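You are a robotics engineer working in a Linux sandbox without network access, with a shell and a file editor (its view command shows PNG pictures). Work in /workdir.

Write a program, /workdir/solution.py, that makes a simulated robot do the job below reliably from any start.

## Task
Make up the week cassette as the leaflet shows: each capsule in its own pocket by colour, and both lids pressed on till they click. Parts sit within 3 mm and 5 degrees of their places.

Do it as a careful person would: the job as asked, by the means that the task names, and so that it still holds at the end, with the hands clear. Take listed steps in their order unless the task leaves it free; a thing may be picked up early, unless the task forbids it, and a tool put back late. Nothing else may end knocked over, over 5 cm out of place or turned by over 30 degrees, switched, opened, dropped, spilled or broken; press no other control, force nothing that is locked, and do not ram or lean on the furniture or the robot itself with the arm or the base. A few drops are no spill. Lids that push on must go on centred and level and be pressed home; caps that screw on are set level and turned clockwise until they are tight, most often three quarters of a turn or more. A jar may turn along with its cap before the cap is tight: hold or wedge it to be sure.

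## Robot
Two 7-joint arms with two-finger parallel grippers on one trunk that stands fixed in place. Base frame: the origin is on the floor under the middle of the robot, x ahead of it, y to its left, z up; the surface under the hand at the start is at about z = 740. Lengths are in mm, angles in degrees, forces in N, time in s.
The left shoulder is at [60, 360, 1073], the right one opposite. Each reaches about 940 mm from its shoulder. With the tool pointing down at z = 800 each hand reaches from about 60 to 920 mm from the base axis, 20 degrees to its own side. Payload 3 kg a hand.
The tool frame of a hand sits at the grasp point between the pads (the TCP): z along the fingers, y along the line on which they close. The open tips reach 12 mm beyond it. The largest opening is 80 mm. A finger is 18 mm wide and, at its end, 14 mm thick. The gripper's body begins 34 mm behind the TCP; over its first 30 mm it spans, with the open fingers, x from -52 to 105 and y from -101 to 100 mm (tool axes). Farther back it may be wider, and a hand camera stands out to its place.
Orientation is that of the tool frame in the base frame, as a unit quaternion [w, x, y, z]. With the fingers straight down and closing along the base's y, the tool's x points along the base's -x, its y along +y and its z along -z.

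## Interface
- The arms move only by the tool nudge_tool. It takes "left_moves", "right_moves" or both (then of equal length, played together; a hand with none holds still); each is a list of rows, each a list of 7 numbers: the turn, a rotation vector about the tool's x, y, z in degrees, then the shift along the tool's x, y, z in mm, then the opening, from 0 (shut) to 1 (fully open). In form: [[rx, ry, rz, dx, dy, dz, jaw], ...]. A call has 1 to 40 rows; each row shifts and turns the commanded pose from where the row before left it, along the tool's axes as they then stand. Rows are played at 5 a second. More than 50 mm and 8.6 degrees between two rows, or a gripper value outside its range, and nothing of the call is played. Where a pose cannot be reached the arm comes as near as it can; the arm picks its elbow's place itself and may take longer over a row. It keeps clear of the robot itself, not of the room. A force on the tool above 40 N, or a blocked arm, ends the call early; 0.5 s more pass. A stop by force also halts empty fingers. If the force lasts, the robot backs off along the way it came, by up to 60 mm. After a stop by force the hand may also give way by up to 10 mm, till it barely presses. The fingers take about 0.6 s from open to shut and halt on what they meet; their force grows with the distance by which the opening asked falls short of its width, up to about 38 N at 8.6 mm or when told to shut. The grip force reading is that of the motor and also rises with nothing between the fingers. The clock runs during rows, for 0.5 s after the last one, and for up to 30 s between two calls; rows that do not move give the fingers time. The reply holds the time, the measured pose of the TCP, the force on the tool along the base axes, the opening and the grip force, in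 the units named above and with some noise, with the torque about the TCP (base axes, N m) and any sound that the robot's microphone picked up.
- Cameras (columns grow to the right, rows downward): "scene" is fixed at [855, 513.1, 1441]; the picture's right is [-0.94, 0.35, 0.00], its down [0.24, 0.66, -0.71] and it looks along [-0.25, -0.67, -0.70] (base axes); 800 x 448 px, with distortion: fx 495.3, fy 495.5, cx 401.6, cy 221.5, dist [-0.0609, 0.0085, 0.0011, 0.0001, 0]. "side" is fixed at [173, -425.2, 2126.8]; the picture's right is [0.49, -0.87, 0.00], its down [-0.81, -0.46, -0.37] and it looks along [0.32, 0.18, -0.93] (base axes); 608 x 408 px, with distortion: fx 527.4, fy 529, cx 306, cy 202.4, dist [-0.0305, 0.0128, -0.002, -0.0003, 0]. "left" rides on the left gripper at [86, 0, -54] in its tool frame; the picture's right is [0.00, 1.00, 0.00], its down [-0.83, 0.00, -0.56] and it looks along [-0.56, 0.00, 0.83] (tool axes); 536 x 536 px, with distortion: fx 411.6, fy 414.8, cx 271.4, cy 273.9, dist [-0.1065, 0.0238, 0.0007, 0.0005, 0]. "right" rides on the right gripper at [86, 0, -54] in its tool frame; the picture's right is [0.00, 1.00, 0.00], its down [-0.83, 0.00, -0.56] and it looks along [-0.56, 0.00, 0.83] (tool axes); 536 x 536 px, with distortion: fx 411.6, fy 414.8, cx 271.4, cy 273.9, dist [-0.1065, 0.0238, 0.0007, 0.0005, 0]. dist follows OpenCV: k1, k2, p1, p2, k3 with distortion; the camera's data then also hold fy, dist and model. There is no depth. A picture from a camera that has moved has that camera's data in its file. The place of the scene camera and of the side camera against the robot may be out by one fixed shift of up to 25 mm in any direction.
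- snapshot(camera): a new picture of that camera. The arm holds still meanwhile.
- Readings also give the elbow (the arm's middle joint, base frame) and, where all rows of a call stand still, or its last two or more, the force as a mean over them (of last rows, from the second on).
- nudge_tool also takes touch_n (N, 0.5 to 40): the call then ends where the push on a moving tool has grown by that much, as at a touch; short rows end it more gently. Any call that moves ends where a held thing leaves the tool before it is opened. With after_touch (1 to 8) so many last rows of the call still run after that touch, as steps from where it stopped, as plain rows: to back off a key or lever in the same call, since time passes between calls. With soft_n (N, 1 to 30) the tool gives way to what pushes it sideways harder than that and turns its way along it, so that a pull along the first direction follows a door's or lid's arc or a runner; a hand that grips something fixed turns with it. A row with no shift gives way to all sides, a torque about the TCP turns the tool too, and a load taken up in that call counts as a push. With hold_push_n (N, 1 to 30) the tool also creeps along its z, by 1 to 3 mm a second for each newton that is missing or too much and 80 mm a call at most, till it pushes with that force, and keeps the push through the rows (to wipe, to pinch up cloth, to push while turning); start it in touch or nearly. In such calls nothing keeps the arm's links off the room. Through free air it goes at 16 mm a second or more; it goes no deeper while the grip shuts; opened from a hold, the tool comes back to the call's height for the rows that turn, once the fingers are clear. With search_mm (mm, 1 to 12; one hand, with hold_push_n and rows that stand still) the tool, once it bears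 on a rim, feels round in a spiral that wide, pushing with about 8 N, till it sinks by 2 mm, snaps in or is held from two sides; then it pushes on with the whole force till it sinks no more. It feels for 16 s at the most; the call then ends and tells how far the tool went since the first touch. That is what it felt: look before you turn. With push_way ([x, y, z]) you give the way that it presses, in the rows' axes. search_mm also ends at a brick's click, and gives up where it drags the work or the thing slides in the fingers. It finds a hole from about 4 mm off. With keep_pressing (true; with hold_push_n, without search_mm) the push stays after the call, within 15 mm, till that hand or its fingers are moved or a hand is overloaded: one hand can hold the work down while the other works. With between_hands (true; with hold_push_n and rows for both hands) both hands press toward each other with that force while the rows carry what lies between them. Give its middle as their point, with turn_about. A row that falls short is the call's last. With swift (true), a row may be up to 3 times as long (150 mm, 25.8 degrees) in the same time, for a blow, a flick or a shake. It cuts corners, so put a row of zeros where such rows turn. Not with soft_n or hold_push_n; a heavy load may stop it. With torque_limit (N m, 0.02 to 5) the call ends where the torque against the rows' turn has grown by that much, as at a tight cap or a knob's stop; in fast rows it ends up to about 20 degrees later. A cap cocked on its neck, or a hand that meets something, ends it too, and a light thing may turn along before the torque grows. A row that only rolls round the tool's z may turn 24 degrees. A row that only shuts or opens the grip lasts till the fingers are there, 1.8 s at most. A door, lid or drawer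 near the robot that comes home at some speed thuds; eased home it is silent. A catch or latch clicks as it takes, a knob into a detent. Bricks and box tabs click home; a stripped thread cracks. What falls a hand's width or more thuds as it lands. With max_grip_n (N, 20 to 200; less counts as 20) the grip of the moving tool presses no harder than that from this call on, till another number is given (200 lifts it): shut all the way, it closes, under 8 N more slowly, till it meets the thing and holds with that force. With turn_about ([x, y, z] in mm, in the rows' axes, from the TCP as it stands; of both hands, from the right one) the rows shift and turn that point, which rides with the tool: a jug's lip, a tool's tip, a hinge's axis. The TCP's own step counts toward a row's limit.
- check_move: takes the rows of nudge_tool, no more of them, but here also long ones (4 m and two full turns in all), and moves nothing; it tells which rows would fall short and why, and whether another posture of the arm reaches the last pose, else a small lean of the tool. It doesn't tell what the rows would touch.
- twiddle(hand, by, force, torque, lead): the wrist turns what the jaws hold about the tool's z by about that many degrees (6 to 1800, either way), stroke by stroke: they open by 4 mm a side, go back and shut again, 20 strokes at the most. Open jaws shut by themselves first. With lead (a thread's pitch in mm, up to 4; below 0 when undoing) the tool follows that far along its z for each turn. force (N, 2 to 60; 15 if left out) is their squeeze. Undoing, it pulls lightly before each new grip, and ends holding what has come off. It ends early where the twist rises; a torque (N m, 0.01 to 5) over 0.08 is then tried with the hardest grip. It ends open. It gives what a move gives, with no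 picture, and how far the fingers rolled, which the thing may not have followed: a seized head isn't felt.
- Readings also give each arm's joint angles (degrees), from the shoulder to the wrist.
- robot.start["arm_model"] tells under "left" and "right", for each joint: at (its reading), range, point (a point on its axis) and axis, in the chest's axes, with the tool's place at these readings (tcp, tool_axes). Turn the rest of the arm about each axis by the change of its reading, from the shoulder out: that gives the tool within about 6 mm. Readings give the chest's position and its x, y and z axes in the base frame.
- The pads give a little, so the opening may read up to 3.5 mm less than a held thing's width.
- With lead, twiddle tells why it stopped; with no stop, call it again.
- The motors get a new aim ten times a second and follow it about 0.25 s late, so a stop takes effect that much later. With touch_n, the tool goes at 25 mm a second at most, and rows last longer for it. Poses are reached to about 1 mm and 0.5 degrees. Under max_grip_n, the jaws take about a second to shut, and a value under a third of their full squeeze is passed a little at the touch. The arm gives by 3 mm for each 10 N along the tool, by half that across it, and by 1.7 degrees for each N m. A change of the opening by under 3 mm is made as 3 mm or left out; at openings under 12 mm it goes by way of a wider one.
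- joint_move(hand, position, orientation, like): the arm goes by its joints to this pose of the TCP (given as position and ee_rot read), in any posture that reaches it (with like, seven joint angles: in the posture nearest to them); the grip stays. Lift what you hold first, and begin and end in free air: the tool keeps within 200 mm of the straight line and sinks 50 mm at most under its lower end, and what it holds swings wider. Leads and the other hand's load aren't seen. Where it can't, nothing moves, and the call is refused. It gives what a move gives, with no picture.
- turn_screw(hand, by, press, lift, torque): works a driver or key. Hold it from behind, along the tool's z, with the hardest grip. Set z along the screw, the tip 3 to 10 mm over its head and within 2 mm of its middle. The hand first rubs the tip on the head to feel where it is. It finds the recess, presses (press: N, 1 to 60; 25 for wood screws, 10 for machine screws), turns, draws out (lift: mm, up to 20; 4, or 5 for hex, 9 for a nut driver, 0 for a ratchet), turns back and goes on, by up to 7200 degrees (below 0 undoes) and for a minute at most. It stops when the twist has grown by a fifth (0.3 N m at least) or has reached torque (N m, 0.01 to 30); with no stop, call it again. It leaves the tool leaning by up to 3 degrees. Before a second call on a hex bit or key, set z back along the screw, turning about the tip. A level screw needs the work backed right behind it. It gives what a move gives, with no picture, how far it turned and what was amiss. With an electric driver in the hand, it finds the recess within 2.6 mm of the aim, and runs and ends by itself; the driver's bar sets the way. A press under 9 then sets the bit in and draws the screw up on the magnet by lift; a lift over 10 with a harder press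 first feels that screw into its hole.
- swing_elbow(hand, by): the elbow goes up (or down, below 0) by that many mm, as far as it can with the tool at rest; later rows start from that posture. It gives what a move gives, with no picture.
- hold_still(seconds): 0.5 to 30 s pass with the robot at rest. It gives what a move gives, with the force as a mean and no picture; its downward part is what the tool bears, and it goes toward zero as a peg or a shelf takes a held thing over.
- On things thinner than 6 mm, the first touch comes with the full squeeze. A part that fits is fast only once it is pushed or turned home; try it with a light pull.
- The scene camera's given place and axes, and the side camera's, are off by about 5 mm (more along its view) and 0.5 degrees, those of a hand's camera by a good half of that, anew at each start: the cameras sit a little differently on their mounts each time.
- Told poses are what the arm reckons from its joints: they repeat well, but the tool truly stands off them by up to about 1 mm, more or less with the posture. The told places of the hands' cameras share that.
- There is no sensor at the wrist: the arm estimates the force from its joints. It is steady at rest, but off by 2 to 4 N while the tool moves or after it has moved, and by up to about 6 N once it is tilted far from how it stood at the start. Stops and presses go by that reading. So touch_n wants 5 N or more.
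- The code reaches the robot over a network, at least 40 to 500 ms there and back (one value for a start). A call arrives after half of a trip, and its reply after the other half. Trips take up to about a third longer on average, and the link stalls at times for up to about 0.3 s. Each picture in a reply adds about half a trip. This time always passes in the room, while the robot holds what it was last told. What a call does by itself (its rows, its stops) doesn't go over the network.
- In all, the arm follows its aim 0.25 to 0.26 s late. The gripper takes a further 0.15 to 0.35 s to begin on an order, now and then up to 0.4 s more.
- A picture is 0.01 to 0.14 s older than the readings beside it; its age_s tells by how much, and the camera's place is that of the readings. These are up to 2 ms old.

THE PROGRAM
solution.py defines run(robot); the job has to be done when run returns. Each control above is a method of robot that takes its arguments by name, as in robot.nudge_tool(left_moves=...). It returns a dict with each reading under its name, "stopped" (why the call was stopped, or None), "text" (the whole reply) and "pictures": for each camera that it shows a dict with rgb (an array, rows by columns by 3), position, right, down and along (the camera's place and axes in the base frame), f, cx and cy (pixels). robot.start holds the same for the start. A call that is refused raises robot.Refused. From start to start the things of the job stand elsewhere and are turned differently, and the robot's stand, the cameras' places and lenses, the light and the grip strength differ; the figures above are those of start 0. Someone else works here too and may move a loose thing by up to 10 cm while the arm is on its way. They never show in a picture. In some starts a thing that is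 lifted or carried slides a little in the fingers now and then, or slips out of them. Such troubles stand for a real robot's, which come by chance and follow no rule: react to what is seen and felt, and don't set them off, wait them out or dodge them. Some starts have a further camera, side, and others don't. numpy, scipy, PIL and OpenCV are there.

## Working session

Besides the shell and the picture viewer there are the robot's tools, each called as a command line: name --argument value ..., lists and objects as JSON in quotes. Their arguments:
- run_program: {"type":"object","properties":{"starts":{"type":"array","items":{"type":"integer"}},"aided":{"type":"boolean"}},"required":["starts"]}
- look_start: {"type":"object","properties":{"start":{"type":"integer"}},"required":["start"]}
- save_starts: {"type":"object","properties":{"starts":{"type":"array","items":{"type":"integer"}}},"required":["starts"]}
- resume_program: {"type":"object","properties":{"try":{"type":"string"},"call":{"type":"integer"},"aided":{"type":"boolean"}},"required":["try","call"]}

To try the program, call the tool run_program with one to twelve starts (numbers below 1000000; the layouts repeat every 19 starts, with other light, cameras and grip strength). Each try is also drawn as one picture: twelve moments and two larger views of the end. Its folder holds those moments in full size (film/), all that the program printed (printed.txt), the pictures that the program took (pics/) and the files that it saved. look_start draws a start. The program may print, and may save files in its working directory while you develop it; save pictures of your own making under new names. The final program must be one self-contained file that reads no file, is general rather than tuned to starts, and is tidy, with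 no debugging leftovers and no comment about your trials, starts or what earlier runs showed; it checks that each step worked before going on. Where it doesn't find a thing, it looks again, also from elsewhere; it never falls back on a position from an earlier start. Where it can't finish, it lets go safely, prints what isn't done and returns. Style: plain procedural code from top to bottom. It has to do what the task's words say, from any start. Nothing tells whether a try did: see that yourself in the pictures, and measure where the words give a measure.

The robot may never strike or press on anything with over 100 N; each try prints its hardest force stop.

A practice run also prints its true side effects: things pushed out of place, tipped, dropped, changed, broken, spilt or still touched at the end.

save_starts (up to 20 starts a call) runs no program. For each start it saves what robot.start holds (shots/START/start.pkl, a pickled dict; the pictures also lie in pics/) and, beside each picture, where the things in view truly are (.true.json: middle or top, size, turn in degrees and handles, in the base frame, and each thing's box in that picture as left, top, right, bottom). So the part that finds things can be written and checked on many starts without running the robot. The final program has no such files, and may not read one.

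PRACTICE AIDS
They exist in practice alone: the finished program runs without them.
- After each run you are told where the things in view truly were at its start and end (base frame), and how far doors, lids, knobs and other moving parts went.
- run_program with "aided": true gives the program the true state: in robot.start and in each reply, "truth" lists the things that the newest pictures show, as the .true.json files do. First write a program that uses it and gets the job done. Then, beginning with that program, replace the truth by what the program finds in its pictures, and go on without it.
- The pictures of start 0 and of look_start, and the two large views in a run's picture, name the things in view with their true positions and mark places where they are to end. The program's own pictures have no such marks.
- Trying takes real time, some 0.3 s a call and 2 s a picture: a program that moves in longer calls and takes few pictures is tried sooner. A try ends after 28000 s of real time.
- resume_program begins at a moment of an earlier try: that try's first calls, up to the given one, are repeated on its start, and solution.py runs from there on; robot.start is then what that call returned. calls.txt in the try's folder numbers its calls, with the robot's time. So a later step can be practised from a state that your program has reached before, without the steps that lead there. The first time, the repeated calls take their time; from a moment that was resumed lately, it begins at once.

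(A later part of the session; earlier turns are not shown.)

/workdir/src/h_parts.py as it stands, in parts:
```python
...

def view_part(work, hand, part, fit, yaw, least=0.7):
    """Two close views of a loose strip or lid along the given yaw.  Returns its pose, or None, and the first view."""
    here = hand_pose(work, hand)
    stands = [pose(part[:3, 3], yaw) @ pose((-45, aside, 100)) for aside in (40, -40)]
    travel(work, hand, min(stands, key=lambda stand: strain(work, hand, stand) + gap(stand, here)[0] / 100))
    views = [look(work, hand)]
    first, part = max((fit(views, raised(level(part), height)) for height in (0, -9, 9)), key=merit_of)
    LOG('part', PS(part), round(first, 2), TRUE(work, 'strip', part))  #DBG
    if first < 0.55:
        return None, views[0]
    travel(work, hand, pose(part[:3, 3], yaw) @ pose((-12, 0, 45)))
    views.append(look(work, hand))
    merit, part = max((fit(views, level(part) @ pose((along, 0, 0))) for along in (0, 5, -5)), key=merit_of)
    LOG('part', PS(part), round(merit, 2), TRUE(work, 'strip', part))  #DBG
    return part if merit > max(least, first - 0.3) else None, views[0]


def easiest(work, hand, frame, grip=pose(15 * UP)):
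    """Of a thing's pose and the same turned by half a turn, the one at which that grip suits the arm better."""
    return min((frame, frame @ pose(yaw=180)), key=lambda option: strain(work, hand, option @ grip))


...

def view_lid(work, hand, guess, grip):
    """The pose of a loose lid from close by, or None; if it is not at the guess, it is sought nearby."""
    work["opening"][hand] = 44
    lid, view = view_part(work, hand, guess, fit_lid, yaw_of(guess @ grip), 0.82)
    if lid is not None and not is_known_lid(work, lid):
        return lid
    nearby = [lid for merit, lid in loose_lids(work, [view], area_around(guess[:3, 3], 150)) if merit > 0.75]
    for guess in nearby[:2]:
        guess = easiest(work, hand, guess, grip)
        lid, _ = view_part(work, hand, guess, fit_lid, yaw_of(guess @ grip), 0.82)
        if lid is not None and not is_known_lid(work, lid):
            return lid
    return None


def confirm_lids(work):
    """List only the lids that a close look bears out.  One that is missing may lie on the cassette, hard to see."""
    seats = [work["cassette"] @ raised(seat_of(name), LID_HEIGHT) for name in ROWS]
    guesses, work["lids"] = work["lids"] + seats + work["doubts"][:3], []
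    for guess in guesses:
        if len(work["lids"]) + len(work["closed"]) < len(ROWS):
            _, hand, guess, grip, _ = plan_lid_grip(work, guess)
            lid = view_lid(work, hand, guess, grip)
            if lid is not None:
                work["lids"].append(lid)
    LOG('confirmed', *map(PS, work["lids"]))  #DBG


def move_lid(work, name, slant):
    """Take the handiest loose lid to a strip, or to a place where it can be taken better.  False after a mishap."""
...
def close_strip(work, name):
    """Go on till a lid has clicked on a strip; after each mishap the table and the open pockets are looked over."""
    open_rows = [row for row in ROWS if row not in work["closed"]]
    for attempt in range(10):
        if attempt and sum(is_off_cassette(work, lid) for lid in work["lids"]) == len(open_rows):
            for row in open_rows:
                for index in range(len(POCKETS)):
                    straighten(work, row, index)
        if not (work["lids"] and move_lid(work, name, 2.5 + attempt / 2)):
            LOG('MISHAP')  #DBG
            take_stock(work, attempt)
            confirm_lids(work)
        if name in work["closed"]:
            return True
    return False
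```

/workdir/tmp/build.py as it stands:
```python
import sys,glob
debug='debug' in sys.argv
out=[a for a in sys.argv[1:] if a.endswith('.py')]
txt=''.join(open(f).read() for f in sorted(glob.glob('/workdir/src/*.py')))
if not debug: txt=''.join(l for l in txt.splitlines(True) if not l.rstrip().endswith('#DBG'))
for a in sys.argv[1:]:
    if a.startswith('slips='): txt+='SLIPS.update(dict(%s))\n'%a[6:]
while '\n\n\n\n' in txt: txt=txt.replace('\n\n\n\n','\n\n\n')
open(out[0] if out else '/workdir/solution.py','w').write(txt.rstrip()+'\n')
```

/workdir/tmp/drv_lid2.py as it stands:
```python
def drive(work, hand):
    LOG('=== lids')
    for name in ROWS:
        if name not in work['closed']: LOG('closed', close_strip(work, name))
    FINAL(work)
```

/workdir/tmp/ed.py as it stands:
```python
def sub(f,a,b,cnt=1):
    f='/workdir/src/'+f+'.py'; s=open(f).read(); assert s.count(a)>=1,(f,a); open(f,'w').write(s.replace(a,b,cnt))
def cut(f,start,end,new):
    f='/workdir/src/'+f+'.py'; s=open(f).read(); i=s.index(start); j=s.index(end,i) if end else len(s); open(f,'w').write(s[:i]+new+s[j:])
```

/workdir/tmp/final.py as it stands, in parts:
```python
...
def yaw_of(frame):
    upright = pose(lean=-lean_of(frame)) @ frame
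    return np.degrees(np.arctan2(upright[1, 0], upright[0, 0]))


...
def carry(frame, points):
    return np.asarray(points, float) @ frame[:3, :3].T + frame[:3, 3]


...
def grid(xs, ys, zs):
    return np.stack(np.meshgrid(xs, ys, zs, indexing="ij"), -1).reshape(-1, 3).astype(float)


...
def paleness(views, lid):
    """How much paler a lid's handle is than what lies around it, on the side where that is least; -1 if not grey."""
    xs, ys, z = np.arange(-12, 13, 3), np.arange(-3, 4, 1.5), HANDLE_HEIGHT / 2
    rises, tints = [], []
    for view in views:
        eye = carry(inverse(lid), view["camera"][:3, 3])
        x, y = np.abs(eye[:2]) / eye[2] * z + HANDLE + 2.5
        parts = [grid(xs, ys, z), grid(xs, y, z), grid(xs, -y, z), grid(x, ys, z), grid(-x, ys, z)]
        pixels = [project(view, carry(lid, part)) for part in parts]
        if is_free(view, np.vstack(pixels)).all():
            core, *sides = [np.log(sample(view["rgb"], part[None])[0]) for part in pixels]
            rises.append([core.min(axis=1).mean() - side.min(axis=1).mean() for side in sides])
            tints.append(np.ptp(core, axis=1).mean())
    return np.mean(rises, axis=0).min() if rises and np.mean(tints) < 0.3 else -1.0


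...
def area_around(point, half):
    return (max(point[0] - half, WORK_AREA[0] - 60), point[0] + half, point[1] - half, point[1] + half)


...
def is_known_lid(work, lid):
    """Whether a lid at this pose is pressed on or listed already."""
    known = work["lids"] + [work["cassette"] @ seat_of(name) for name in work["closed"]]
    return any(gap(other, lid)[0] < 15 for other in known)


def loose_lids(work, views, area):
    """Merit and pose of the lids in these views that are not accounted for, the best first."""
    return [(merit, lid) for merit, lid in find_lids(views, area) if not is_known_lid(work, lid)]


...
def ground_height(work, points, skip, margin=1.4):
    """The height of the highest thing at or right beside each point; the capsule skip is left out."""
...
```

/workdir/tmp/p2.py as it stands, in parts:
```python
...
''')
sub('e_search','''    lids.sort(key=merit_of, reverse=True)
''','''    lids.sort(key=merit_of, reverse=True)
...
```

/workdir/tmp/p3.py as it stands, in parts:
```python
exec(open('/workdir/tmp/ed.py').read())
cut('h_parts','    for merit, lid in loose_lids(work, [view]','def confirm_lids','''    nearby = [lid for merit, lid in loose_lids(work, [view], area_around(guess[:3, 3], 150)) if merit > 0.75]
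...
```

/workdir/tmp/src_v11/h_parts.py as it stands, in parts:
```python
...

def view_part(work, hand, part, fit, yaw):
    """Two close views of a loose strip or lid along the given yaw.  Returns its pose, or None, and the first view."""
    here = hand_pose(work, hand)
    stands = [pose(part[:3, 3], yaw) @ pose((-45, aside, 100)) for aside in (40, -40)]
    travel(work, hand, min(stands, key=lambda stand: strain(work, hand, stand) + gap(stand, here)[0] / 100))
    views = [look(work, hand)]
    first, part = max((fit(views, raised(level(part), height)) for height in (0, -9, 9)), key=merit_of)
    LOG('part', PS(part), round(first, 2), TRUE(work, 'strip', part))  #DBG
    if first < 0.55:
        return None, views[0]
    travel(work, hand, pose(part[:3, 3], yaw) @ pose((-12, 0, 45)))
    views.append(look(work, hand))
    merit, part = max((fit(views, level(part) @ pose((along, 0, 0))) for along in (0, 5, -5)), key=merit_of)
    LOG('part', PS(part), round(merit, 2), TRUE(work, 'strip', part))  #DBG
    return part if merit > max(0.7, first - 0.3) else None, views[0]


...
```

```bash
cd /workdir; cat > tmp/p4.py <<'E'
exec(open('/workdir/tmp/ed.py').read())
sub('e_search','''    return np.mean(rises, axis=0).min() if rises and np.mean(tints) < 0.3 else -1.0''',
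'''    return np.maximum(rises, -0.05).mean(axis=0).min() if rises and np.mean(tints) < 0.25 else -1.0''')
sub('h_parts','def view_part(work, hand, part, fit, yaw, least=0.7):','def view_part(work, hand, part, fit, yaw):')
sub('h_parts','merit > max(least, first - 0.3)','merit > max(0.7, first - 0.3)')
cut('h_parts','def view_lid(','def confirm_lids','''def is_loose_lid(work, lid):
    """Whether a close look has found a lid that is not accounted for, in a pose that is not sunk into other things."""
    if lid is None or is_known_lid(work, lid):
        return False
    plate = carry(lid, grid(np.arange(-80, 81, 8), np.arange(-18, 19, 6), 0))
    return np.max(ground_height(work, plate, None, 0) - plate[:, 2]) < 7.5


def view_lid(work, hand, guess, grip):
    """The pose of a loose lid from close by, or None; if it is not at the guess, it is sought nearby."""
    work["opening"][hand] = 44
    lid, view = view_part(work, hand, guess, fit_lid, yaw_of(guess @ grip))
    if is_loose_lid(work, lid):
        return lid
    nearby = [lid for merit, lid in loose_lids(work, [view], area_around(guess[:3, 3], 150)) if merit > 0.75]
    for guess in nearby[:2]:
        guess = easiest(work, hand, guess, grip)
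        lid, _ = view_part(work, hand, guess, fit_lid, yaw_of(guess @ grip))
        if is_loose_lid(work, lid):
            return lid
    return None


''')
sub('h_parts','''        if not (work["lids"] and move_lid(work, name, 2.5 + attempt / 2)):''','''        ready = len(work["lids"]) >= (len(open_rows) if attempt < 5 else 1)
        if not (ready and move_lid(work, name, 2.5 + attempt / 2)):''')
E
python3 tmp/p4.py; sed -n '/^def close_strip/,$p' src/h_parts.py; python3 tmp/dev.py 040_start102 95 tmp/drv_lid2.py
```

```text
def close_strip(work, name):
    """Go on till a lid has clicked on a strip; after each mishap the table and the open pockets are looked over."""
    open_rows = [row for row in ROWS if row not in work["closed"]]
    for attempt in range(10):
        if attempt and sum(is_off_cassette(work, lid) for lid in work["lids"]) == len(open_rows):
            for row in open_rows:
                for index in range(len(POCKETS)):
                    straighten(work, row, index)
        ready = len(work["lids"]) >= (len(open_rows) if attempt < 5 else 1)
        if not (ready and move_lid(work, name, 2.5 + attempt / 2)):
            LOG('MISHAP')  #DBG
            take_stock(work, attempt)
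            confirm_lids(work)
        if name in work["closed"]:
            return True
    return False
resume 040_start102 call 454 hand left
```

resume_program --try "040_start102" --call 454 --aided true

```text
start 102: the program ran to its end; ended at 1210 s after 156 calls; force stops 0; side effects: none; picture: runs/041_start102/film.png
truly, at the start (base frame, mm): week cassette middle [676.0, -114.0, 747.0], turned 159.0 degrees; morning strip middle [450.0, -265.0, 749.0], turned 119.0 degrees; moringa capsule middle [603.0, 214.0, 749.0], turned 102.0 degrees; beetroot capsule middle [698.0, 224.0, 749.0], turned 11.0 degrees; moringa capsule middle [556.0, 179.0, 749.0], turned 114.0 degrees; beetroot capsule middle [715.0, 187.0, 749.0], turned 45.0 degrees; moringa capsule middle [606.0, 74.0, 749.0], turned 88.0 degrees; calcium capsule middle [757.0, 228.0, 749.0], turned -3.0 degrees; calcium capsule middle [785.0, 194.0, 749.0], turned -155.0 degrees; evening strip middle [649.0, -376.0, 753.0], turned -90.0 degrees; black seed capsule middle [643.0, 253.0, 749.0], turned 154.0 degrees; calcium capsule middle [754.0, 278.0, 749.0], turned 4.0 degrees; black seed capsule middle [638.0, 220.0, 749.0], turned -3.0 degrees; beetroot capsule middle [690.0, 311.0, 749.0], turned -166.0 degrees; black seed capsule middle [658.0, 152.0, 749.0], turned -41.0 degrees; moringa capsule middle [452.0, 305.0, 745.0], turned 158.0 degrees
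truly, at the end (base frame, mm): week cassette middle [678.0, -117.0, 747.0], turned 159.0 degrees; morning strip middle [671.0, -147.0, 755.0], turned 159.0 degrees; moringa capsule middle [648.0, -136.0, 758.0], turned 69.0 degrees; beetroot capsule middle [669.0, -144.0, 758.0], turned -111.0 degrees; moringa capsule middle [649.0, -72.0, 758.0], turned 69.0 degrees; beetroot capsule middle [709.0, -162.0, 758.0], turned 69.0 degrees; moringa capsule middle [729.0, -168.0, 758.0], turned 68.0 degrees; calcium capsule middle [626.0, -131.0, 758.0], turned -111.0 degrees; calcium capsule middle [730.0, -103.0, 758.0], turned 72.0 degrees; evening strip middle [693.0, -90.0, 755.0], turned 159.0 degrees; black seed capsule middle [670.0, -80.0, 758.0], turned 68.0 degrees; calcium capsule middle [607.0, -121.0, 758.0], turned -111.0 degrees; black seed capsule middle [628.0, -65.0, 758.0], turned -111.0 degrees; beetroot capsule middle [689.0, -89.0, 758.0], turned 68.0 degrees; black seed capsule middle [710.0, -96.0, 758.0], turned -111.0 degrees; moringa capsule middle [688.0, -153.0, 758.0], turned 69.0 degrees
```

```bash
cd /workdir; sed -n '/=== lids/,$p' runs/041_start102/log.txt | cut -c1-160 | grep -vE "skew|cassette \(|^stopped|^settle|^capsules|^parts" | sed -E 's/( +#[0-9]+){3,}/ #../' | head -60; rm -rf tmp/src_v13; cp -r src tmp/src_v13; python3 tmp/build.py debug slips=strip=0.1,lid=0.5,capsule=0,most=2; du -sh runs; df -h /workdir | tail -1
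```

```text
=== lids
MISHAP
 #.. lids 1.02(788.1 -380.6 752.4 y90.2 l0.0,3.7) 0.79(566.2 -100.0 766.5 y153.9 l-10.2,-3.8)
   #10 part (788.7 -378.0 748.5 y90.9 l1.3,-0.5) 1.07 T[671 -146 755 y159 t0]
   #11 part (787.6 -379.4 751.7 y90.2 l-0.1,0.5) 1.02 T[671 -146 755 y159 t0]
   #12 part (566.1 -99.8 764.4 y153.4 l-13.5,-3.7) 1.05 T[671 -146 755 y159 t0]
   #13 part (565.8 -99.5 763.8 y153.4 l-13.4,-3.5) 0.97 T[671 -146 755 y159 t0]
confirmed (787.6 -379.4 751.7 y90.2 l-0.1,0.5) (565.8 -99.5 763.8 y153.4 l-13.4,-3.5)
   #14 part (563.7 -100.1 761.0 y153.2 l-14.6,-1.7) 0.9 T[671 -146 755 y159 t0]
   #15 part (565.8 -99.6 764.4 y153.6 l-13.3,-4.0) 0.8 T[671 -146 755 y159 t0]
grasp (0.3 0.2 0.2 y-0.0 l0.0,-0.0)
SET ASIDE (480.0 -60.0 747.5 y0.0 l0.0,0.0)
   #30 part (480.2 -59.8 747.5 y0.0 l-1.6,-0.1) 0.91 T[671 -146 755 y159 t0]
   #31 part (480.3 -59.9 747.9 y-0.1 l0.4,0.3) 1.0 T[671 -146 755 y159 t0]
grasp (-0.3 -0.0 0.1 y0.1 l0.1,-0.2)
   #32 held (0.3 0.0 -15.0 y0.0 l0.0,0.2) 0.86 (0.3 0.2 -14.6 y0.1 l-0.0,-1.0) 0.79
   #33 held (0.3 0.0 -15.0 y0.0 l0.0,0.2) 0.98 (0.4 0.2 -15.7 y-1.0 l0.1,-2.6) 0.92
   #34 held (0.3 0.0 -15.0 y0.0 l0.0,0.2) 0.97 (0.9 0.5 -15.8 y0.1 l0.3,-1.6) 0.96
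strip under lid (0.1 0.1 0.2 y0.1 l0.0,-0.0) 
lowered (0.1 0.0 0.2 y0.3 l0.2,0.2) [0.2, 1.0, 1.1] 
heard snap
pressed 7.6 1.1 [-4.4, 2.2, 14.0] 
eased 1.0 [0.9, 3.1, 0.2] 
opened 
closed True
   #35 part (788.5 -373.4 748.6 y90.9 l1.3,-0.4) 1.05 T[671 -147 755 y159 t0]
   #36 part (788.3 -375.5 748.8 y90.8 l1.0,-1.0) 1.02 T[671 -147 755 y159 t0]
grasp (-0.4 -0.6 1.5 y-0.0 l-0.3,0.2)
   #37 held (0.4 0.0 -16.4 y0.0 l0.0,-0.2) 0.56 (-2.8 0.2 -12.6 y-0.1 l0.3,0.7) 0.95
   #38 held (-2.8 0.2 -12.6 y-0.1 l0.3,0.7) 1.0 (-2.8 0.2 -13.8 y0.9 l0.2,-1.7) 0.94
   #39 held (-2.8 0.2 -12.6 y-0.1 l0.3,0.7) 1.0 (-3.1 0.4 -12.9 y0.5 l0.4,-1.4) 0.94
strip under lid (-0.0 0.1 0.0 y-0.0 l0.0,0.0) 
lowered (0.3 0.3 0.6 y-0.1 l-0.1,-0.1) [0.4, 0.3, -0.4] 
heard snap
pressed 9.5 1.5 [-8.3, -1.3, 17.6] 
eased 1.5 [-0.5, 0.7, -0.7] 
opened 
closed True
   #40 final lid morning (-0.1 1.5 4.5 y-0.7 l0.3,1.2) 0.8
   #41 final lid evening (0.9 -0.9 0.8 y0.3 l0.1,-0.5) 0.85
9.7G	runs
/dev/vda        252G   13G   69G  16% /
```

run_program --starts '[110,111,112,113,114,115,116,117,118,119]' --aided true

```text
start 110: the program ran to its end; ended at 1425 s after 699 calls; force stops 0; side effects: none; picture: runs/042_start110/film.png
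truly, at the start (base frame, mm): week cassette middle [695.0, -74.0, 747.0], turned -34.0 degrees; morning strip middle [598.0, -330.0, 753.0], turned -97.0 degrees; moringa capsule middle [607.0, 222.0, 749.0], turned -126.0 degrees; beetroot capsule middle [760.0, 219.0, 749.0], turned 6.0 degrees; moringa capsule middle [604.0, 137.0, 749.0], turned -30.0 degrees; beetroot capsule middle [759.0, 169.0, 749.0], turned 6.0 degrees; moringa capsule middle [551.0, 101.0, 745.0], turned 127.0 degrees; calcium capsule middle [820.0, 218.0, 749.0], turned -8.0 degrees; calcium capsule middle [811.0, 141.0, 749.0], turned -100.0 degrees; evening strip middle [666.0, -339.0, 753.0], turned -97.0 degrees; black seed capsule middle [701.0, 270.0, 749.0], turned -8.0 degrees; calcium capsule middle [831.0, 257.0, 749.0], turned 36.0 degrees; black seed capsule middle [700.0, 220.0, 749.0], turned -8.0 degrees; beetroot capsule middle [754.0, 246.0, 749.0], turned -168.0 degrees; black seed capsule middle [699.0, 170.0, 749.0], turned -8.0 degrees; moringa capsule middle [553.0, 235.0, 745.0], turned -63.0 degrees
truly, at the end (base frame, mm): week cassette middle [696.0, -75.0, 747.0], turned -34.0 degrees; morning strip middle [709.0, -48.0, 755.0], turned -34.0 degrees; moringa capsule middle [717.0, -125.0, 758.0], turned -123.0 degrees; beetroot capsule middle [711.0, -49.0, 758.0], turned -124.0 degrees; moringa capsule middle [730.0, -61.0, 758.0], turned -124.0 degrees; beetroot capsule middle [675.0, -27.0, 758.0], turned -124.0 degrees; moringa capsule middle [656.0, -15.0, 758.0], turned 55.0 degrees; calcium capsule middle [750.0, -73.0, 758.0], turned -125.0 degrees; calcium capsule middle [644.0, -75.0, 758.0], turned -123.0 degrees; evening strip middle [676.0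, -97.0, 755.0], turned -34.0 degrees; black seed capsule middle [625.0, -63.0, 758.0], turned -123.0 degrees; calcium capsule middle [768.0, -86.0, 758.0], turned -122.0 degrees; black seed capsule middle [662.0, -88.0, 758.0], turned -124.0 degrees; beetroot capsule middle [681.0, -99.0, 758.0], turned 56.0 degrees; black seed capsule middle [698.0, -114.0, 758.0], turned -125.0 degrees; moringa capsule middle [694.0, -38.0, 758.0], turned -124.0 degrees
The cassette is made up and both lids have clicked.

start 111: the program ran to its end; ended at 1183 s after 658 calls; force stops 0; side effects: none; picture: runs/042_start111/film.png
truly, at the start (base frame, mm): week cassette middle [643.0, -121.0, 747.0], turned 83.0 degrees; morning strip middle [438.0, -299.0, 749.0], turned 115.0 degrees; moringa capsule middle [552.0, 219.0, 749.0], turned 80.0 degrees; beetroot capsule middle [690.0, 181.0, 749.0], turned -74.0 degrees; moringa capsule middle [470.0, 65.0, 745.0], turned 30.0 degrees; beetroot capsule middle [712.0, 128.0, 749.0], turned -33.0 degrees; moringa capsule middle [509.0, 65.0, 745.0], turned 91.0 degrees; calcium capsule middle [766.0, 190.0, 749.0], turned -9.0 degrees; calcium capsule middle [766.0, 107.0, 749.0], turned 68.0 degrees; evening strip middle [631.0, -371.0, 753.0], turned -90.0 degrees; black seed capsule middle [648.0, 245.0, 749.0], turned -9.0 degrees; calcium capsule middle [759.0, 258.0, 749.0], turned 154.0 degrees; black seed capsule middle [646.0, 195.0, 749.0], turned -9.0 degrees; beetroot capsule middle [687.0, 231.0, 749.0], turned -22.0 degrees; black seed capsule middle [644.0, 145.0, 749.0], turned -9.0 degrees; moringa capsule middle [466.0, 166.0, 745.0], turned -49.0 degrees
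truly, at the end (base frame, mm): week cassette middle [643.0, -122.0, 747.0], turned 83.0 degrees; morning strip middle [612.0, -122.0, 755.0], turned 83.0 degrees; moringa capsule middle [679.0, -83.0, 758.0], turned 173.0 degrees; beetroot capsule middle [607.0, -161.0, 758.0], turned -7.0 degrees; moringa capsule middle [610.0, -139.0, 758.0], turned 173.0 degrees; beetroot capsule middle [611.0, -118.0, 758.0], turned -8.0 degrees; moringa capsule middle [616.0, -97.0, 758.0], turned 172.0 degrees; calcium capsule middle [622.0, -53.0, 758.0], turned -7.0 degrees; calcium capsule middle [669.0, -169.0, 758.0], turned -7.0 degrees; evening strip middle [673.0, -130.0, 755.0], turned 83.0 degrees; black seed capsule middle [669.0, -147.0, 758.0], turned -7.0 degrees; calcium capsule middle [619.0, -75.0, 758.0], turned 173.0 degrees; black seed capsule middle [674.0, -105.0, 758.0], turned -7.0 degrees; beetroot capsule middle [672.0, -127.0, 758.0], turned -7.0 degrees; black seed capsule middle [681.0, -60.0, 758.0], turned -8.0 degrees; moringa capsule middle [604.0, -183.0, 758.0], turned 172.0 degrees
The cassette is made up and both lids have clicked.

start 112: the program ran to its end; ended at 1688 s after 916 calls; force stops 0; side effects: none; picture: runs/042_start112/film.png
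truly, at the start (base frame, mm): week cassette middle [708.0, -140.0, 747.0], turned -179.0 degrees; morning strip middle [510.0, -499.0, 749.0], turned 101.0 degrees; moringa capsule middle [603.0, 177.0, 749.0], turned 97.0 degrees; beetroot capsule middle [742.0, 165.0, 749.0], turned 4.0 degrees; moringa capsule middle [476.0, 78.0, 745.0], turned -145.0 degrees; beetroot capsule middle [739.0, 134.0, 749.0], turned 9.0 degrees; moringa capsule middle [595.0, 48.0, 749.0], turned -55.0 degrees; calcium capsule middle [802.0, 162.0, 749.0], turned -10.0 degrees; calcium capsule middle [799.0, 112.0, 749.0], turned 4.0 degrees; evening strip middle [692.0, -415.0, 753.0], turned -93.0 degrees; black seed capsule middle [665.0, 260.0, 749.0], turned 18.0 degrees; calcium capsule middle [804.0, 212.0, 749.0], turned -3.0 degrees; black seed capsule middle [682.0, 167.0, 749.0], turned -10.0 degrees; beetroot capsule middle [722.0, 235.0, 749.0], turned -58.0 degrees; black seed capsule middle [679.0, 117.0, 749.0], turned -10.0 degrees; moringa capsule middle [565.0, 268.0, 746.0], turned -145.0 degrees
truly, at the end (base frame, mm): week cassette middle [712.0, -141.0, 747.0], turned -179.0 degrees; morning strip middle [717.0, -170.0, 755.0], turned -179.0 degrees; moringa capsule middle [778.0, -170.0, 758.0], turned 90.0 degrees; beetroot capsule middle [713.0, -171.0, 758.0], turned -89.0 degrees; moringa capsule middle [734.0, -170.0, 758.0], turned -89.0 degrees; beetroot capsule middle [711.0, -111.0, 758.0], turned -89.0 degrees; moringa capsule middle [690.0, -169.0, 758.0], turned -89.0 degrees; calcium capsule middle [648.0, -171.0, 758.0], turned -89.0 degrees; calcium capsule middle [755.0, -110.0, 758.0], turned -88.0 degrees; evening strip middle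 [715.0, -111.0, 755.0], turned -179.0 degrees; black seed capsule middle [645.0, -113.0, 758.0], turned -88.0 degrees; calcium capsule middle [669.0, -170.0, 758.0], turned -89.0 degrees; black seed capsule middle [687.0, -111.0, 758.0], turned -89.0 degrees; beetroot capsule middle [757.0, -170.0, 758.0], turned -90.0 degrees; black seed capsule middle [733.0, -110.0, 758.0], turned -89.0 degrees; moringa capsule middle [668.0, -112.0, 758.0], turned 91.0 degrees
The cassette is made up and both lids have clicked.

start 113: the program ran to its end; ended at 1302 s after 711 calls; force stops 0; side effects: none; picture: runs/042_start113/film.png
truly, at the start (base frame, mm): week cassette middle [652.0, -243.0, 747.0], turned 148.0 degrees; morning strip middle [488.0, -478.0, 749.0], turned 94.0 degrees; moringa capsule middle [520.0, 116.0, 745.0], turned 81.0 degrees; beetroot capsule middle [750.0, 76.0, 749.0], turned 78.0 degrees; moringa capsule middle [625.0, 50.0, 749.0], turned 0.0 degrees; beetroot capsule middle [756.0, 26.0, 749.0], turned -158.0 degrees; moringa capsule middle [537.0, 7.0, 745.0], turned -146.0 degrees; calcium capsule middle [805.0, 100.0, 749.0], turned -7.0 degrees; calcium capsule middle [812.0, 19.0, 749.0], turned -55.0 degrees; evening strip middle [681.0, -509.0, 753.0], turned -89.0 degrees; black seed capsule middle [685.0, 150.0, 749.0], turned -7.0 degrees; calcium capsule middle [822.0, 159.0, 749.0], turned -177.0 degrees; black seed capsule middle [685.0, 100.0, 749.0], turned -7.0 degrees; beetroot capsule middle [722.0, 156.0, 749.0], turned -77.0 degrees; black seed capsule middle [667.0, 31.0, 749.0], turned -165.0 degrees; moringa capsule middle [652.0, 133.0, 749.0], turned 99.0 degrees
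truly, at the end (base frame, mm): week cassette middle [654.0, -245.0, 747.0], turned 148.0 degrees; morning strip middle [642.0, -272.0, 755.0], turned 148.0 degrees; moringa capsule middle [695.0, -305.0, 758.0], turned 58.0 degrees; beetroot capsule middle [638.0, -271.0, 758.0], turned 57.0 degrees; moringa capsule middle [620.0, -258.0, 758.0], turned 58.0 degrees; beetroot capsule middle [676.0, -295.0, 758.0], turned -122.0 degrees; moringa capsule middle [658.0, -283.0, 758.0], turned -122.0 degrees; calcium capsule middle [583.0, -236.0, 758.0], turned -123.0 degrees; calcium capsule middle [705.0, -243.0, 758.0], turned -122.0 degrees; evening strip middle [672.0, -221.0, 755.0], turned 148.0 degrees; black seed capsule middle [612.0, -185.0, 758.0], turned -122.0 degrees; calcium capsule middle [600.0, -247.0, 758.0], turned 58.0 degrees; black seed capsule middle [651.0, -208.0, 758.0], turned 58.0 degrees; beetroot capsule middle [670.0, -219.0, 758.0], turned -121.0 degrees; black seed capsule middle [724.0, -255.0, 758.0], turned -122.0 degrees; moringa capsule middle [631.0, -195.0, 758.0], turned 60.0 degrees
The cassette is made up and both lids have clicked.

start 114: the program ran to its end; ended at 1384 s after 785 calls; force stops 0; side effects: none; picture: runs/042_start114/film.png
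truly, at the start (base frame, mm): week cassette middle [664.0, -187.0, 747.0], turned -128.0 degrees; morning strip middle [565.0, -492.0, 753.0], turned -83.0 degrees; moringa capsule middle [553.0, 101.0, 749.0], turned 134.0 degrees; beetroot capsule middle [709.0, 103.0, 749.0], turned 7.0 degrees; moringa capsule middle [426.0, -61.0, 745.0], turned 52.0 degrees; beetroot capsule middle [709.0, 37.0, 749.0], turned 118.0 degrees; moringa capsule middle [516.0, -32.0, 745.0], turned -88.0 degrees; calcium capsule middle [769.0, 102.0, 749.0], turned -7.0 degrees; calcium capsule middle [762.0, 9.0, 749.0], turned 123.0 degrees; evening strip middle [633.0, -484.0, 753.0], turned -83.0 degrees; black seed capsule middle [628.0, 186.0, 749.0], turned 77.0 degrees; calcium capsule middle [746.0, 199.0, 749.0], turned 0.0 degrees; black seed capsule middle [649.0, 103.0, 749.0], turned -7.0 degrees; beetroot capsule middle [710.0, 153.0, 749.0], turned -7.0 degrees; black seed capsule middle [652.0, 35.0, 749.0], turned 5.0 degrees; moringa capsule middle [584.0, 173.0, 749.0], turned 109.0 degrees
truly, at the end (base frame, mm): week cassette middle [666.0, -186.0, 747.0], turned -128.0 degrees; morning strip middle [692.0, -200.0, 755.0], turned -128.0 degrees; moringa capsule middle [616.0, -204.0, 758.0], turned -36.0 degrees; beetroot capsule middle [688.0, -203.0, 758.0], turned 143.0 degrees; moringa capsule middle [704.0, -187.0, 758.0], turned 143.0 degrees; beetroot capsule middle [717.0, -169.0, 758.0], turned 142.0 degrees; moringa capsule middle [676.0, -222.0, 758.0], turned -38.0 degrees; calcium capsule middle [649.0, -255.0, 758.0], turned -37.0 degrees; calcium capsule middle [663.0, -240.0, 758.0], turned 143.0 degrees; evening strip middle [645.0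, -164.0, 755.0], turned -128.0 degrees; black seed capsule middle [656.0, -149.0, 758.0], turned 143.0 degrees; calcium capsule middle [669.0, -131.0, 758.0], turned -38.0 degrees; black seed capsule middle [629.0, -184.0, 758.0], turned -37.0 degrees; beetroot capsule middle [641.0, -167.0, 758.0], turned -38.0 degrees; black seed capsule middle [603.0, -220.0, 758.0], turned 143.0 degrees; moringa capsule middle [729.0, -152.0, 758.0], turned 142.0 degrees
The cassette is made up and both lids have clicked.

start 115: the program ran to its end; ended at 983 s after 560 calls; force stops 0; side effects: none; picture: runs/042_start115/film.png
truly, at the start (base frame, mm): week cassette middle [618.0, -96.0, 747.0], turned 158.0 degrees; morning strip middle [423.0, -302.0, 749.0], turned -106.0 degrees; moringa capsule middle [578.0, 199.0, 749.0], turned 128.0 degrees; beetroot capsule middle [700.0, 222.0, 749.0], turned 10.0 degrees; moringa capsule middle [576.0, 145.0, 749.0], turned 6.0 degrees; beetroot capsule middle [702.0, 172.0, 749.0], turned 10.0 degrees; moringa capsule middle [480.0, 160.0, 745.0], turned 169.0 degrees; calcium capsule middle [760.0, 225.0, 749.0], turned -4.0 degrees; calcium capsule middle [768.0, 153.0, 749.0], turned 46.0 degrees; evening strip middle [640.0, -367.0, 753.0], turned -88.0 degrees; black seed capsule middle [638.0, 269.0, 749.0], turned -4.0 degrees; calcium capsule middle [722.0, 312.0, 749.0], turned 172.0 degrees; black seed capsule middle [652.0, 221.0, 749.0], turned 113.0 degrees; beetroot capsule middle [698.0, 272.0, 749.0], turned -4.0 degrees; black seed capsule middle [642.0, 170.0, 749.0], turned -4.0 degrees; moringa capsule middle [402.0, 120.0, 745.0], turned -68.0 degrees
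truly, at the end (base frame, mm): week cassette middle [619.0, -96.0, 747.0], turned 158.0 degrees; morning strip middle [611.0, -124.0, 755.0], turned 158.0 degrees; moringa capsule middle [628.0, -131.0, 758.0], turned 68.0 degrees; beetroot capsule middle [607.0, -122.0, 758.0], turned -112.0 degrees; moringa capsule middle [591.0, -51.0, 758.0], turned -111.0 degrees; beetroot capsule middle [630.0, -66.0, 758.0], turned -112.0 degrees; moringa capsule middle [587.0, -114.0, 758.0], turned 69.0 degrees; calcium capsule middle [565.0, -106.0, 758.0], turned -112.0 degrees; calcium capsule middle [546.0, -97.0, 758.0], turned -112.0 degrees; evening strip middle [634.0, -69.0, 755.0], turned 158.0 degrees; black seed capsule middle [650.0, -75.0, 758.0], turned -112.0 degrees; calcium capsule middle [672.0, -85.0, 758.0], turned 68.0 degrees; black seed capsule middle [692.0, -91.0, 758.0], turned 67.0 degrees; beetroot capsule middle [647.0, -139.0, 758.0], turned -113.0 degrees; black seed capsule middle [610.0, -59.0, 758.0], turned -112.0 degrees; moringa capsule middle [668.0, -148.0, 758.0], turned -112.0 degrees
The cassette is made up and both lids have clicked.

start 116: the program ran to its end; ended at 1161 s after 634 calls; force stops 0; side effects: none; picture: runs/042_start116/film.png
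truly, at the start (base frame, mm): week cassette middle [681.0, -155.0, 747.0], turned -66.0 degrees; morning strip middle [429.0, -335.0, 749.0], turned 106.0 degrees; moringa capsule middle [476.0, 53.0, 745.0], turned 43.0 degrees; beetroot capsule middle [687.0, 172.0, 749.0], turned 12.0 degrees; moringa capsule middle [586.0, 115.0, 749.0], turned -21.0 degrees; beetroot capsule middle [705.0, 109.0, 749.0], turned 104.0 degrees; moringa capsule middle [606.0, 46.0, 749.0], turned -77.0 degrees; calcium capsule middle [747.0, 177.0, 749.0], turned -2.0 degrees; calcium capsule middle [768.0, 109.0, 749.0], turned -179.0 degrees; evening strip middle [631.0, -421.0, 753.0], turned -90.0 degrees; black seed capsule middle [623.0, 216.0, 749.0], turned -2.0 degrees; calcium capsule middle [718.0, 262.0, 749.0], turned 94.0 degrees; black seed capsule middle [639.0, 166.0, 749.0], turned -105.0 degrees; beetroot capsule middle [683.0, 222.0, 749.0], turned -2.0 degrees; black seed capsule middle [632.0, 117.0, 749.0], turned -2.0 degrees; moringa capsule middle [556.0, 177.0, 749.0], turned -173.0 degrees
truly, at the end (base frame, mm): week cassette middle [683.0, -155.0, 747.0], turned -66.0 degrees; morning strip middle [708.0, -140.0, 755.0], turned -66.0 degrees; moringa capsule middle [701.0, -123.0, 758.0], turned 25.0 degrees; beetroot capsule middle [656.0, -168.0, 758.0], turned -157.0 degrees; moringa capsule middle [719.0, -164.0, 758.0], turned -155.0 degrees; beetroot capsule middle [693.0, -103.0, 758.0], turned 23.0 degrees; moringa capsule middle [682.0, -83.0, 758.0], turned -156.0 degrees; calcium capsule middle [639.0, -127.0, 758.0], turned -157.0 degrees; calcium capsule middle [727.0, -185.0, 758.0], turned -156.0 degrees; evening strip middle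 [654.0, -163.0, 755.0], turned -66.0 degrees; black seed capsule middle [684.0, -227.0, 758.0], turned 25.0 degrees; calcium capsule middle [736.0, -204.0, 758.0], turned 23.0 degrees; black seed capsule middle [648.0, -147.0, 758.0], turned -156.0 degrees; beetroot capsule middle [710.0, -144.0, 758.0], turned -156.0 degrees; black seed capsule middle [628.0, -107.0, 758.0], turned 26.0 degrees; moringa capsule middle [674.0, -208.0, 758.0], turned -156.0 degrees
The cassette is made up and both lids have clicked.

start 117: the program ran to its end; ended at 1311 s after 675 calls; force stops 1, the hardest at 40 N; side effects: none; picture: runs/042_start117/film.png
truly, at the start (base frame, mm): week cassette middle [643.0, -177.0, 747.0], turned -100.0 degrees; morning strip middle [441.0, -377.0, 749.0], turned 88.0 degrees; moringa capsule middle [580.0, 119.0, 749.0], turned 0.0 degrees; beetroot capsule middle [700.0, 120.0, 749.0], turned 7.0 degrees; moringa capsule middle [486.0, 113.0, 745.0], turned -13.0 degrees; beetroot capsule middle [724.0, 69.0, 749.0], turned -59.0 degrees; moringa capsule middle [500.0, 13.0, 745.0], turned 49.0 degrees; calcium capsule middle [760.0, 120.0, 749.0], turned -7.0 degrees; calcium capsule middle [760.0, 70.0, 749.0], turned 7.0 degrees; evening strip middle [636.0, -501.0, 753.0], turned -92.0 degrees; black seed capsule middle [639.0, 169.0, 749.0], turned -7.0 degrees; calcium capsule middle [744.0, 176.0, 749.0], turned 156.0 degrees; black seed capsule middle [640.0, 119.0, 749.0], turned -7.0 degrees; beetroot capsule middle [683.0, 151.0, 749.0], turned -159.0 degrees; black seed capsule middle [655.0, 86.0, 749.0], turned 133.0 degrees; moringa capsule middle [602.0, 199.0, 749.0], turned -97.0 degrees
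truly, at the end (base frame, mm): week cassette middle [644.0, -178.0, 747.0], turned -100.0 degrees; morning strip middle [674.0, -180.0, 755.0], turned -100.0 degrees; moringa capsule middle [669.0, -206.0, 758.0], turned -10.0 degrees; beetroot capsule middle [672.0, -185.0, 758.0], turned -10.0 degrees; moringa capsule middle [676.0, -162.0, 758.0], turned 170.0 degrees; beetroot capsule middle [680.0, -141.0, 758.0], turned 170.0 degrees; moringa capsule middle [685.0, -119.0, 758.0], turned -10.0 degrees; calcium capsule middle [620.0, -130.0, 758.0], turned -12.0 degrees; calcium capsule middle [666.0, -227.0, 758.0], turned -7.0 degrees; evening strip middle [614.0, -170.0, 755.0], turned -100.0 degrees; black seed capsule middle [608.0, -195.0, 758.0], turned -10.0 degrees; calcium capsule middle [662.0, -250.0, 758.0], turned -10.0 degrees; black seed capsule middle [603.0, -238.0, 758.0], turned 170.0 degrees; beetroot capsule middle [613.0, -174.0, 758.0], turned 172.0 degrees; black seed capsule middle [617.0, -153.0, 758.0], turned 169.0 degrees; moringa capsule middle [604.0, -218.0, 758.0], turned -10.0 degrees
The cassette is made up and both lids have clicked.

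start 118: the program ran to its end; ended at 1137 s after 695 calls; force stops 0; side effects: none; picture: runs/042_start118/film.png
truly, at the start (base frame, mm): week cassette middle [656.0, -113.0, 747.0], turned 163.0 degrees; morning strip middle [561.0, -366.0, 753.0], turned -92.0 degrees; moringa capsule middle [456.0, 232.0, 745.0], turned 48.0 degrees; beetroot capsule middle [707.0, 206.0, 749.0], turned 7.0 degrees; moringa capsule middle [500.0, 144.0, 745.0], turned 148.0 degrees; beetroot capsule middle [706.0, 156.0, 749.0], turned 7.0 degrees; moringa capsule middle [498.0, 67.0, 745.0], turned -4.0 degrees; calcium capsule middle [785.0, 202.0, 749.0], turned 31.0 degrees; calcium capsule middle [773.0, 118.0, 749.0], turned -45.0 degrees; evening strip middle [629.0, -368.0, 753.0], turned -92.0 degrees; black seed capsule middle [647.0, 290.0, 749.0], turned 56.0 degrees; calcium capsule middle [739.0, 292.0, 749.0], turned -86.0 degrees; black seed capsule middle [669.0, 194.0, 749.0], turned 133.0 degrees; beetroot capsule middle [707.0, 256.0, 749.0], turned -7.0 degrees; black seed capsule middle [646.0, 156.0, 749.0], turned -7.0 degrees; moringa capsule middle [497.0, 284.0, 745.0], turned 59.0 degrees
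truly, at the end (base frame, mm): week cassette middle [660.0, -114.0, 747.0], turned 163.0 degrees; morning strip middle [654.0, -144.0, 755.0], turned 163.0 degrees; moringa capsule middle [713.0, -163.0, 758.0], turned 78.0 degrees; beetroot capsule middle [650.0, -143.0, 758.0], turned -107.0 degrees; moringa capsule middle [671.0, -150.0, 758.0], turned 73.0 degrees; beetroot capsule middle [667.0, -84.0, 758.0], turned -106.0 degrees; moringa capsule middle [627.0, -73.0, 758.0], turned -107.0 degrees; calcium capsule middle [711.0, -98.0, 758.0], turned -109.0 degrees; calcium capsule middle [587.0, -123.0, 758.0], turned -106.0 degrees; evening strip middle [672.0, -86.0, 755.0], turned 163.0 degrees; black seed capsule middle [605.0, -66.0, 758.0], turned 73.0 degrees; calcium capsule middle [609.0, -129.0, 758.0], turned -107.0 degrees; black seed capsule middle [732.0, -103.0, 758.0], turned 73.0 degrees; beetroot capsule middle [692.0, -157.0, 758.0], turned -106.0 degrees; black seed capsule middle [647.0, -78.0, 758.0], turned -107.0 degrees; moringa capsule middle [629.0, -137.0, 758.0], turned 79.0 degrees
The cassette is made up and both lids have clicked.

start 119: the program ran to its end; ended at 1826 s after 907 calls; force stops 0; side effects: none; picture: runs/042_start119/film.png
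truly, at the start (base frame, mm): week cassette middle [693.0, -38.0, 747.0], turned 2.0 degrees; morning strip middle [615.0, -303.0, 753.0], turned -86.0 degrees; moringa capsule middle [557.0, 247.0, 745.0], turned -18.0 degrees; beetroot capsule middle [728.0, 273.0, 749.0], turned 166.0 degrees; moringa capsule middle [593.0, 186.0, 749.0], turned 26.0 degrees; beetroot capsule middle [745.0, 200.0, 749.0], turned 7.0 degrees; moringa capsule middle [531.0, 115.0, 745.0], turned 26.0 degrees; calcium capsule middle [805.0, 250.0, 749.0], turned -7.0 degrees; calcium capsule middle [792.0, 224.0, 749.0], turned 15.0 degrees; evening strip middle [683.0, -299.0, 753.0], turned -86.0 degrees; black seed capsule middle [679.0, 333.0, 749.0], turned 123.0 degrees; calcium capsule middle [762.0, 345.0, 749.0], turned -156.0 degrees; black seed capsule middle [685.0, 250.0, 749.0], turned -7.0 degrees; beetroot capsule middle [745.0, 300.0, 749.0], turned -7.0 degrees; black seed capsule middle [685.0, 200.0, 749.0], turned -7.0 degrees; moringa capsule middle [491.0, 198.0, 745.0], turned -138.0 degrees
truly, at the end (base frame, mm): week cassette middle [692.0, -38.0, 747.0], turned 2.0 degrees; morning strip middle [687.0, -9.0, 755.0], turned 2.0 degrees; moringa capsule middle [669.0, -9.0, 758.0], turned -88.0 degrees; beetroot capsule middle [691.0, -9.0, 758.0], turned 92.0 degrees; moringa capsule middle [738.0, -65.0, 758.0], turned 92.0 degrees; beetroot capsule middle [648.0, -9.0, 758.0], turned -88.0 degrees; moringa capsule middle [712.0, -9.0, 758.0], turned 92.0 degrees; calcium capsule middle [757.0, -8.0, 758.0], turned -90.0 degrees; calcium capsule middle [735.0, -7.0, 758.0], turned -88.0 degrees; evening strip middle [690.0, -69.0, 755.0], turned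 2.0 degrees; black seed capsule middle [716.0, -66.0, 758.0], turned 92.0 degrees; calcium capsule middle [650.0, -71.0, 758.0], turned 92.0 degrees; black seed capsule middle [629.0, -70.0, 758.0], turned -88.0 degrees; beetroot capsule middle [695.0, -69.0, 758.0], turned -87.0 degrees; black seed capsule middle [672.0, -68.0, 758.0], turned -86.0 degrees; moringa capsule middle [626.0, -12.0, 758.0], turned -89.0 degrees
The cassette is made up and both lids have clicked.
```

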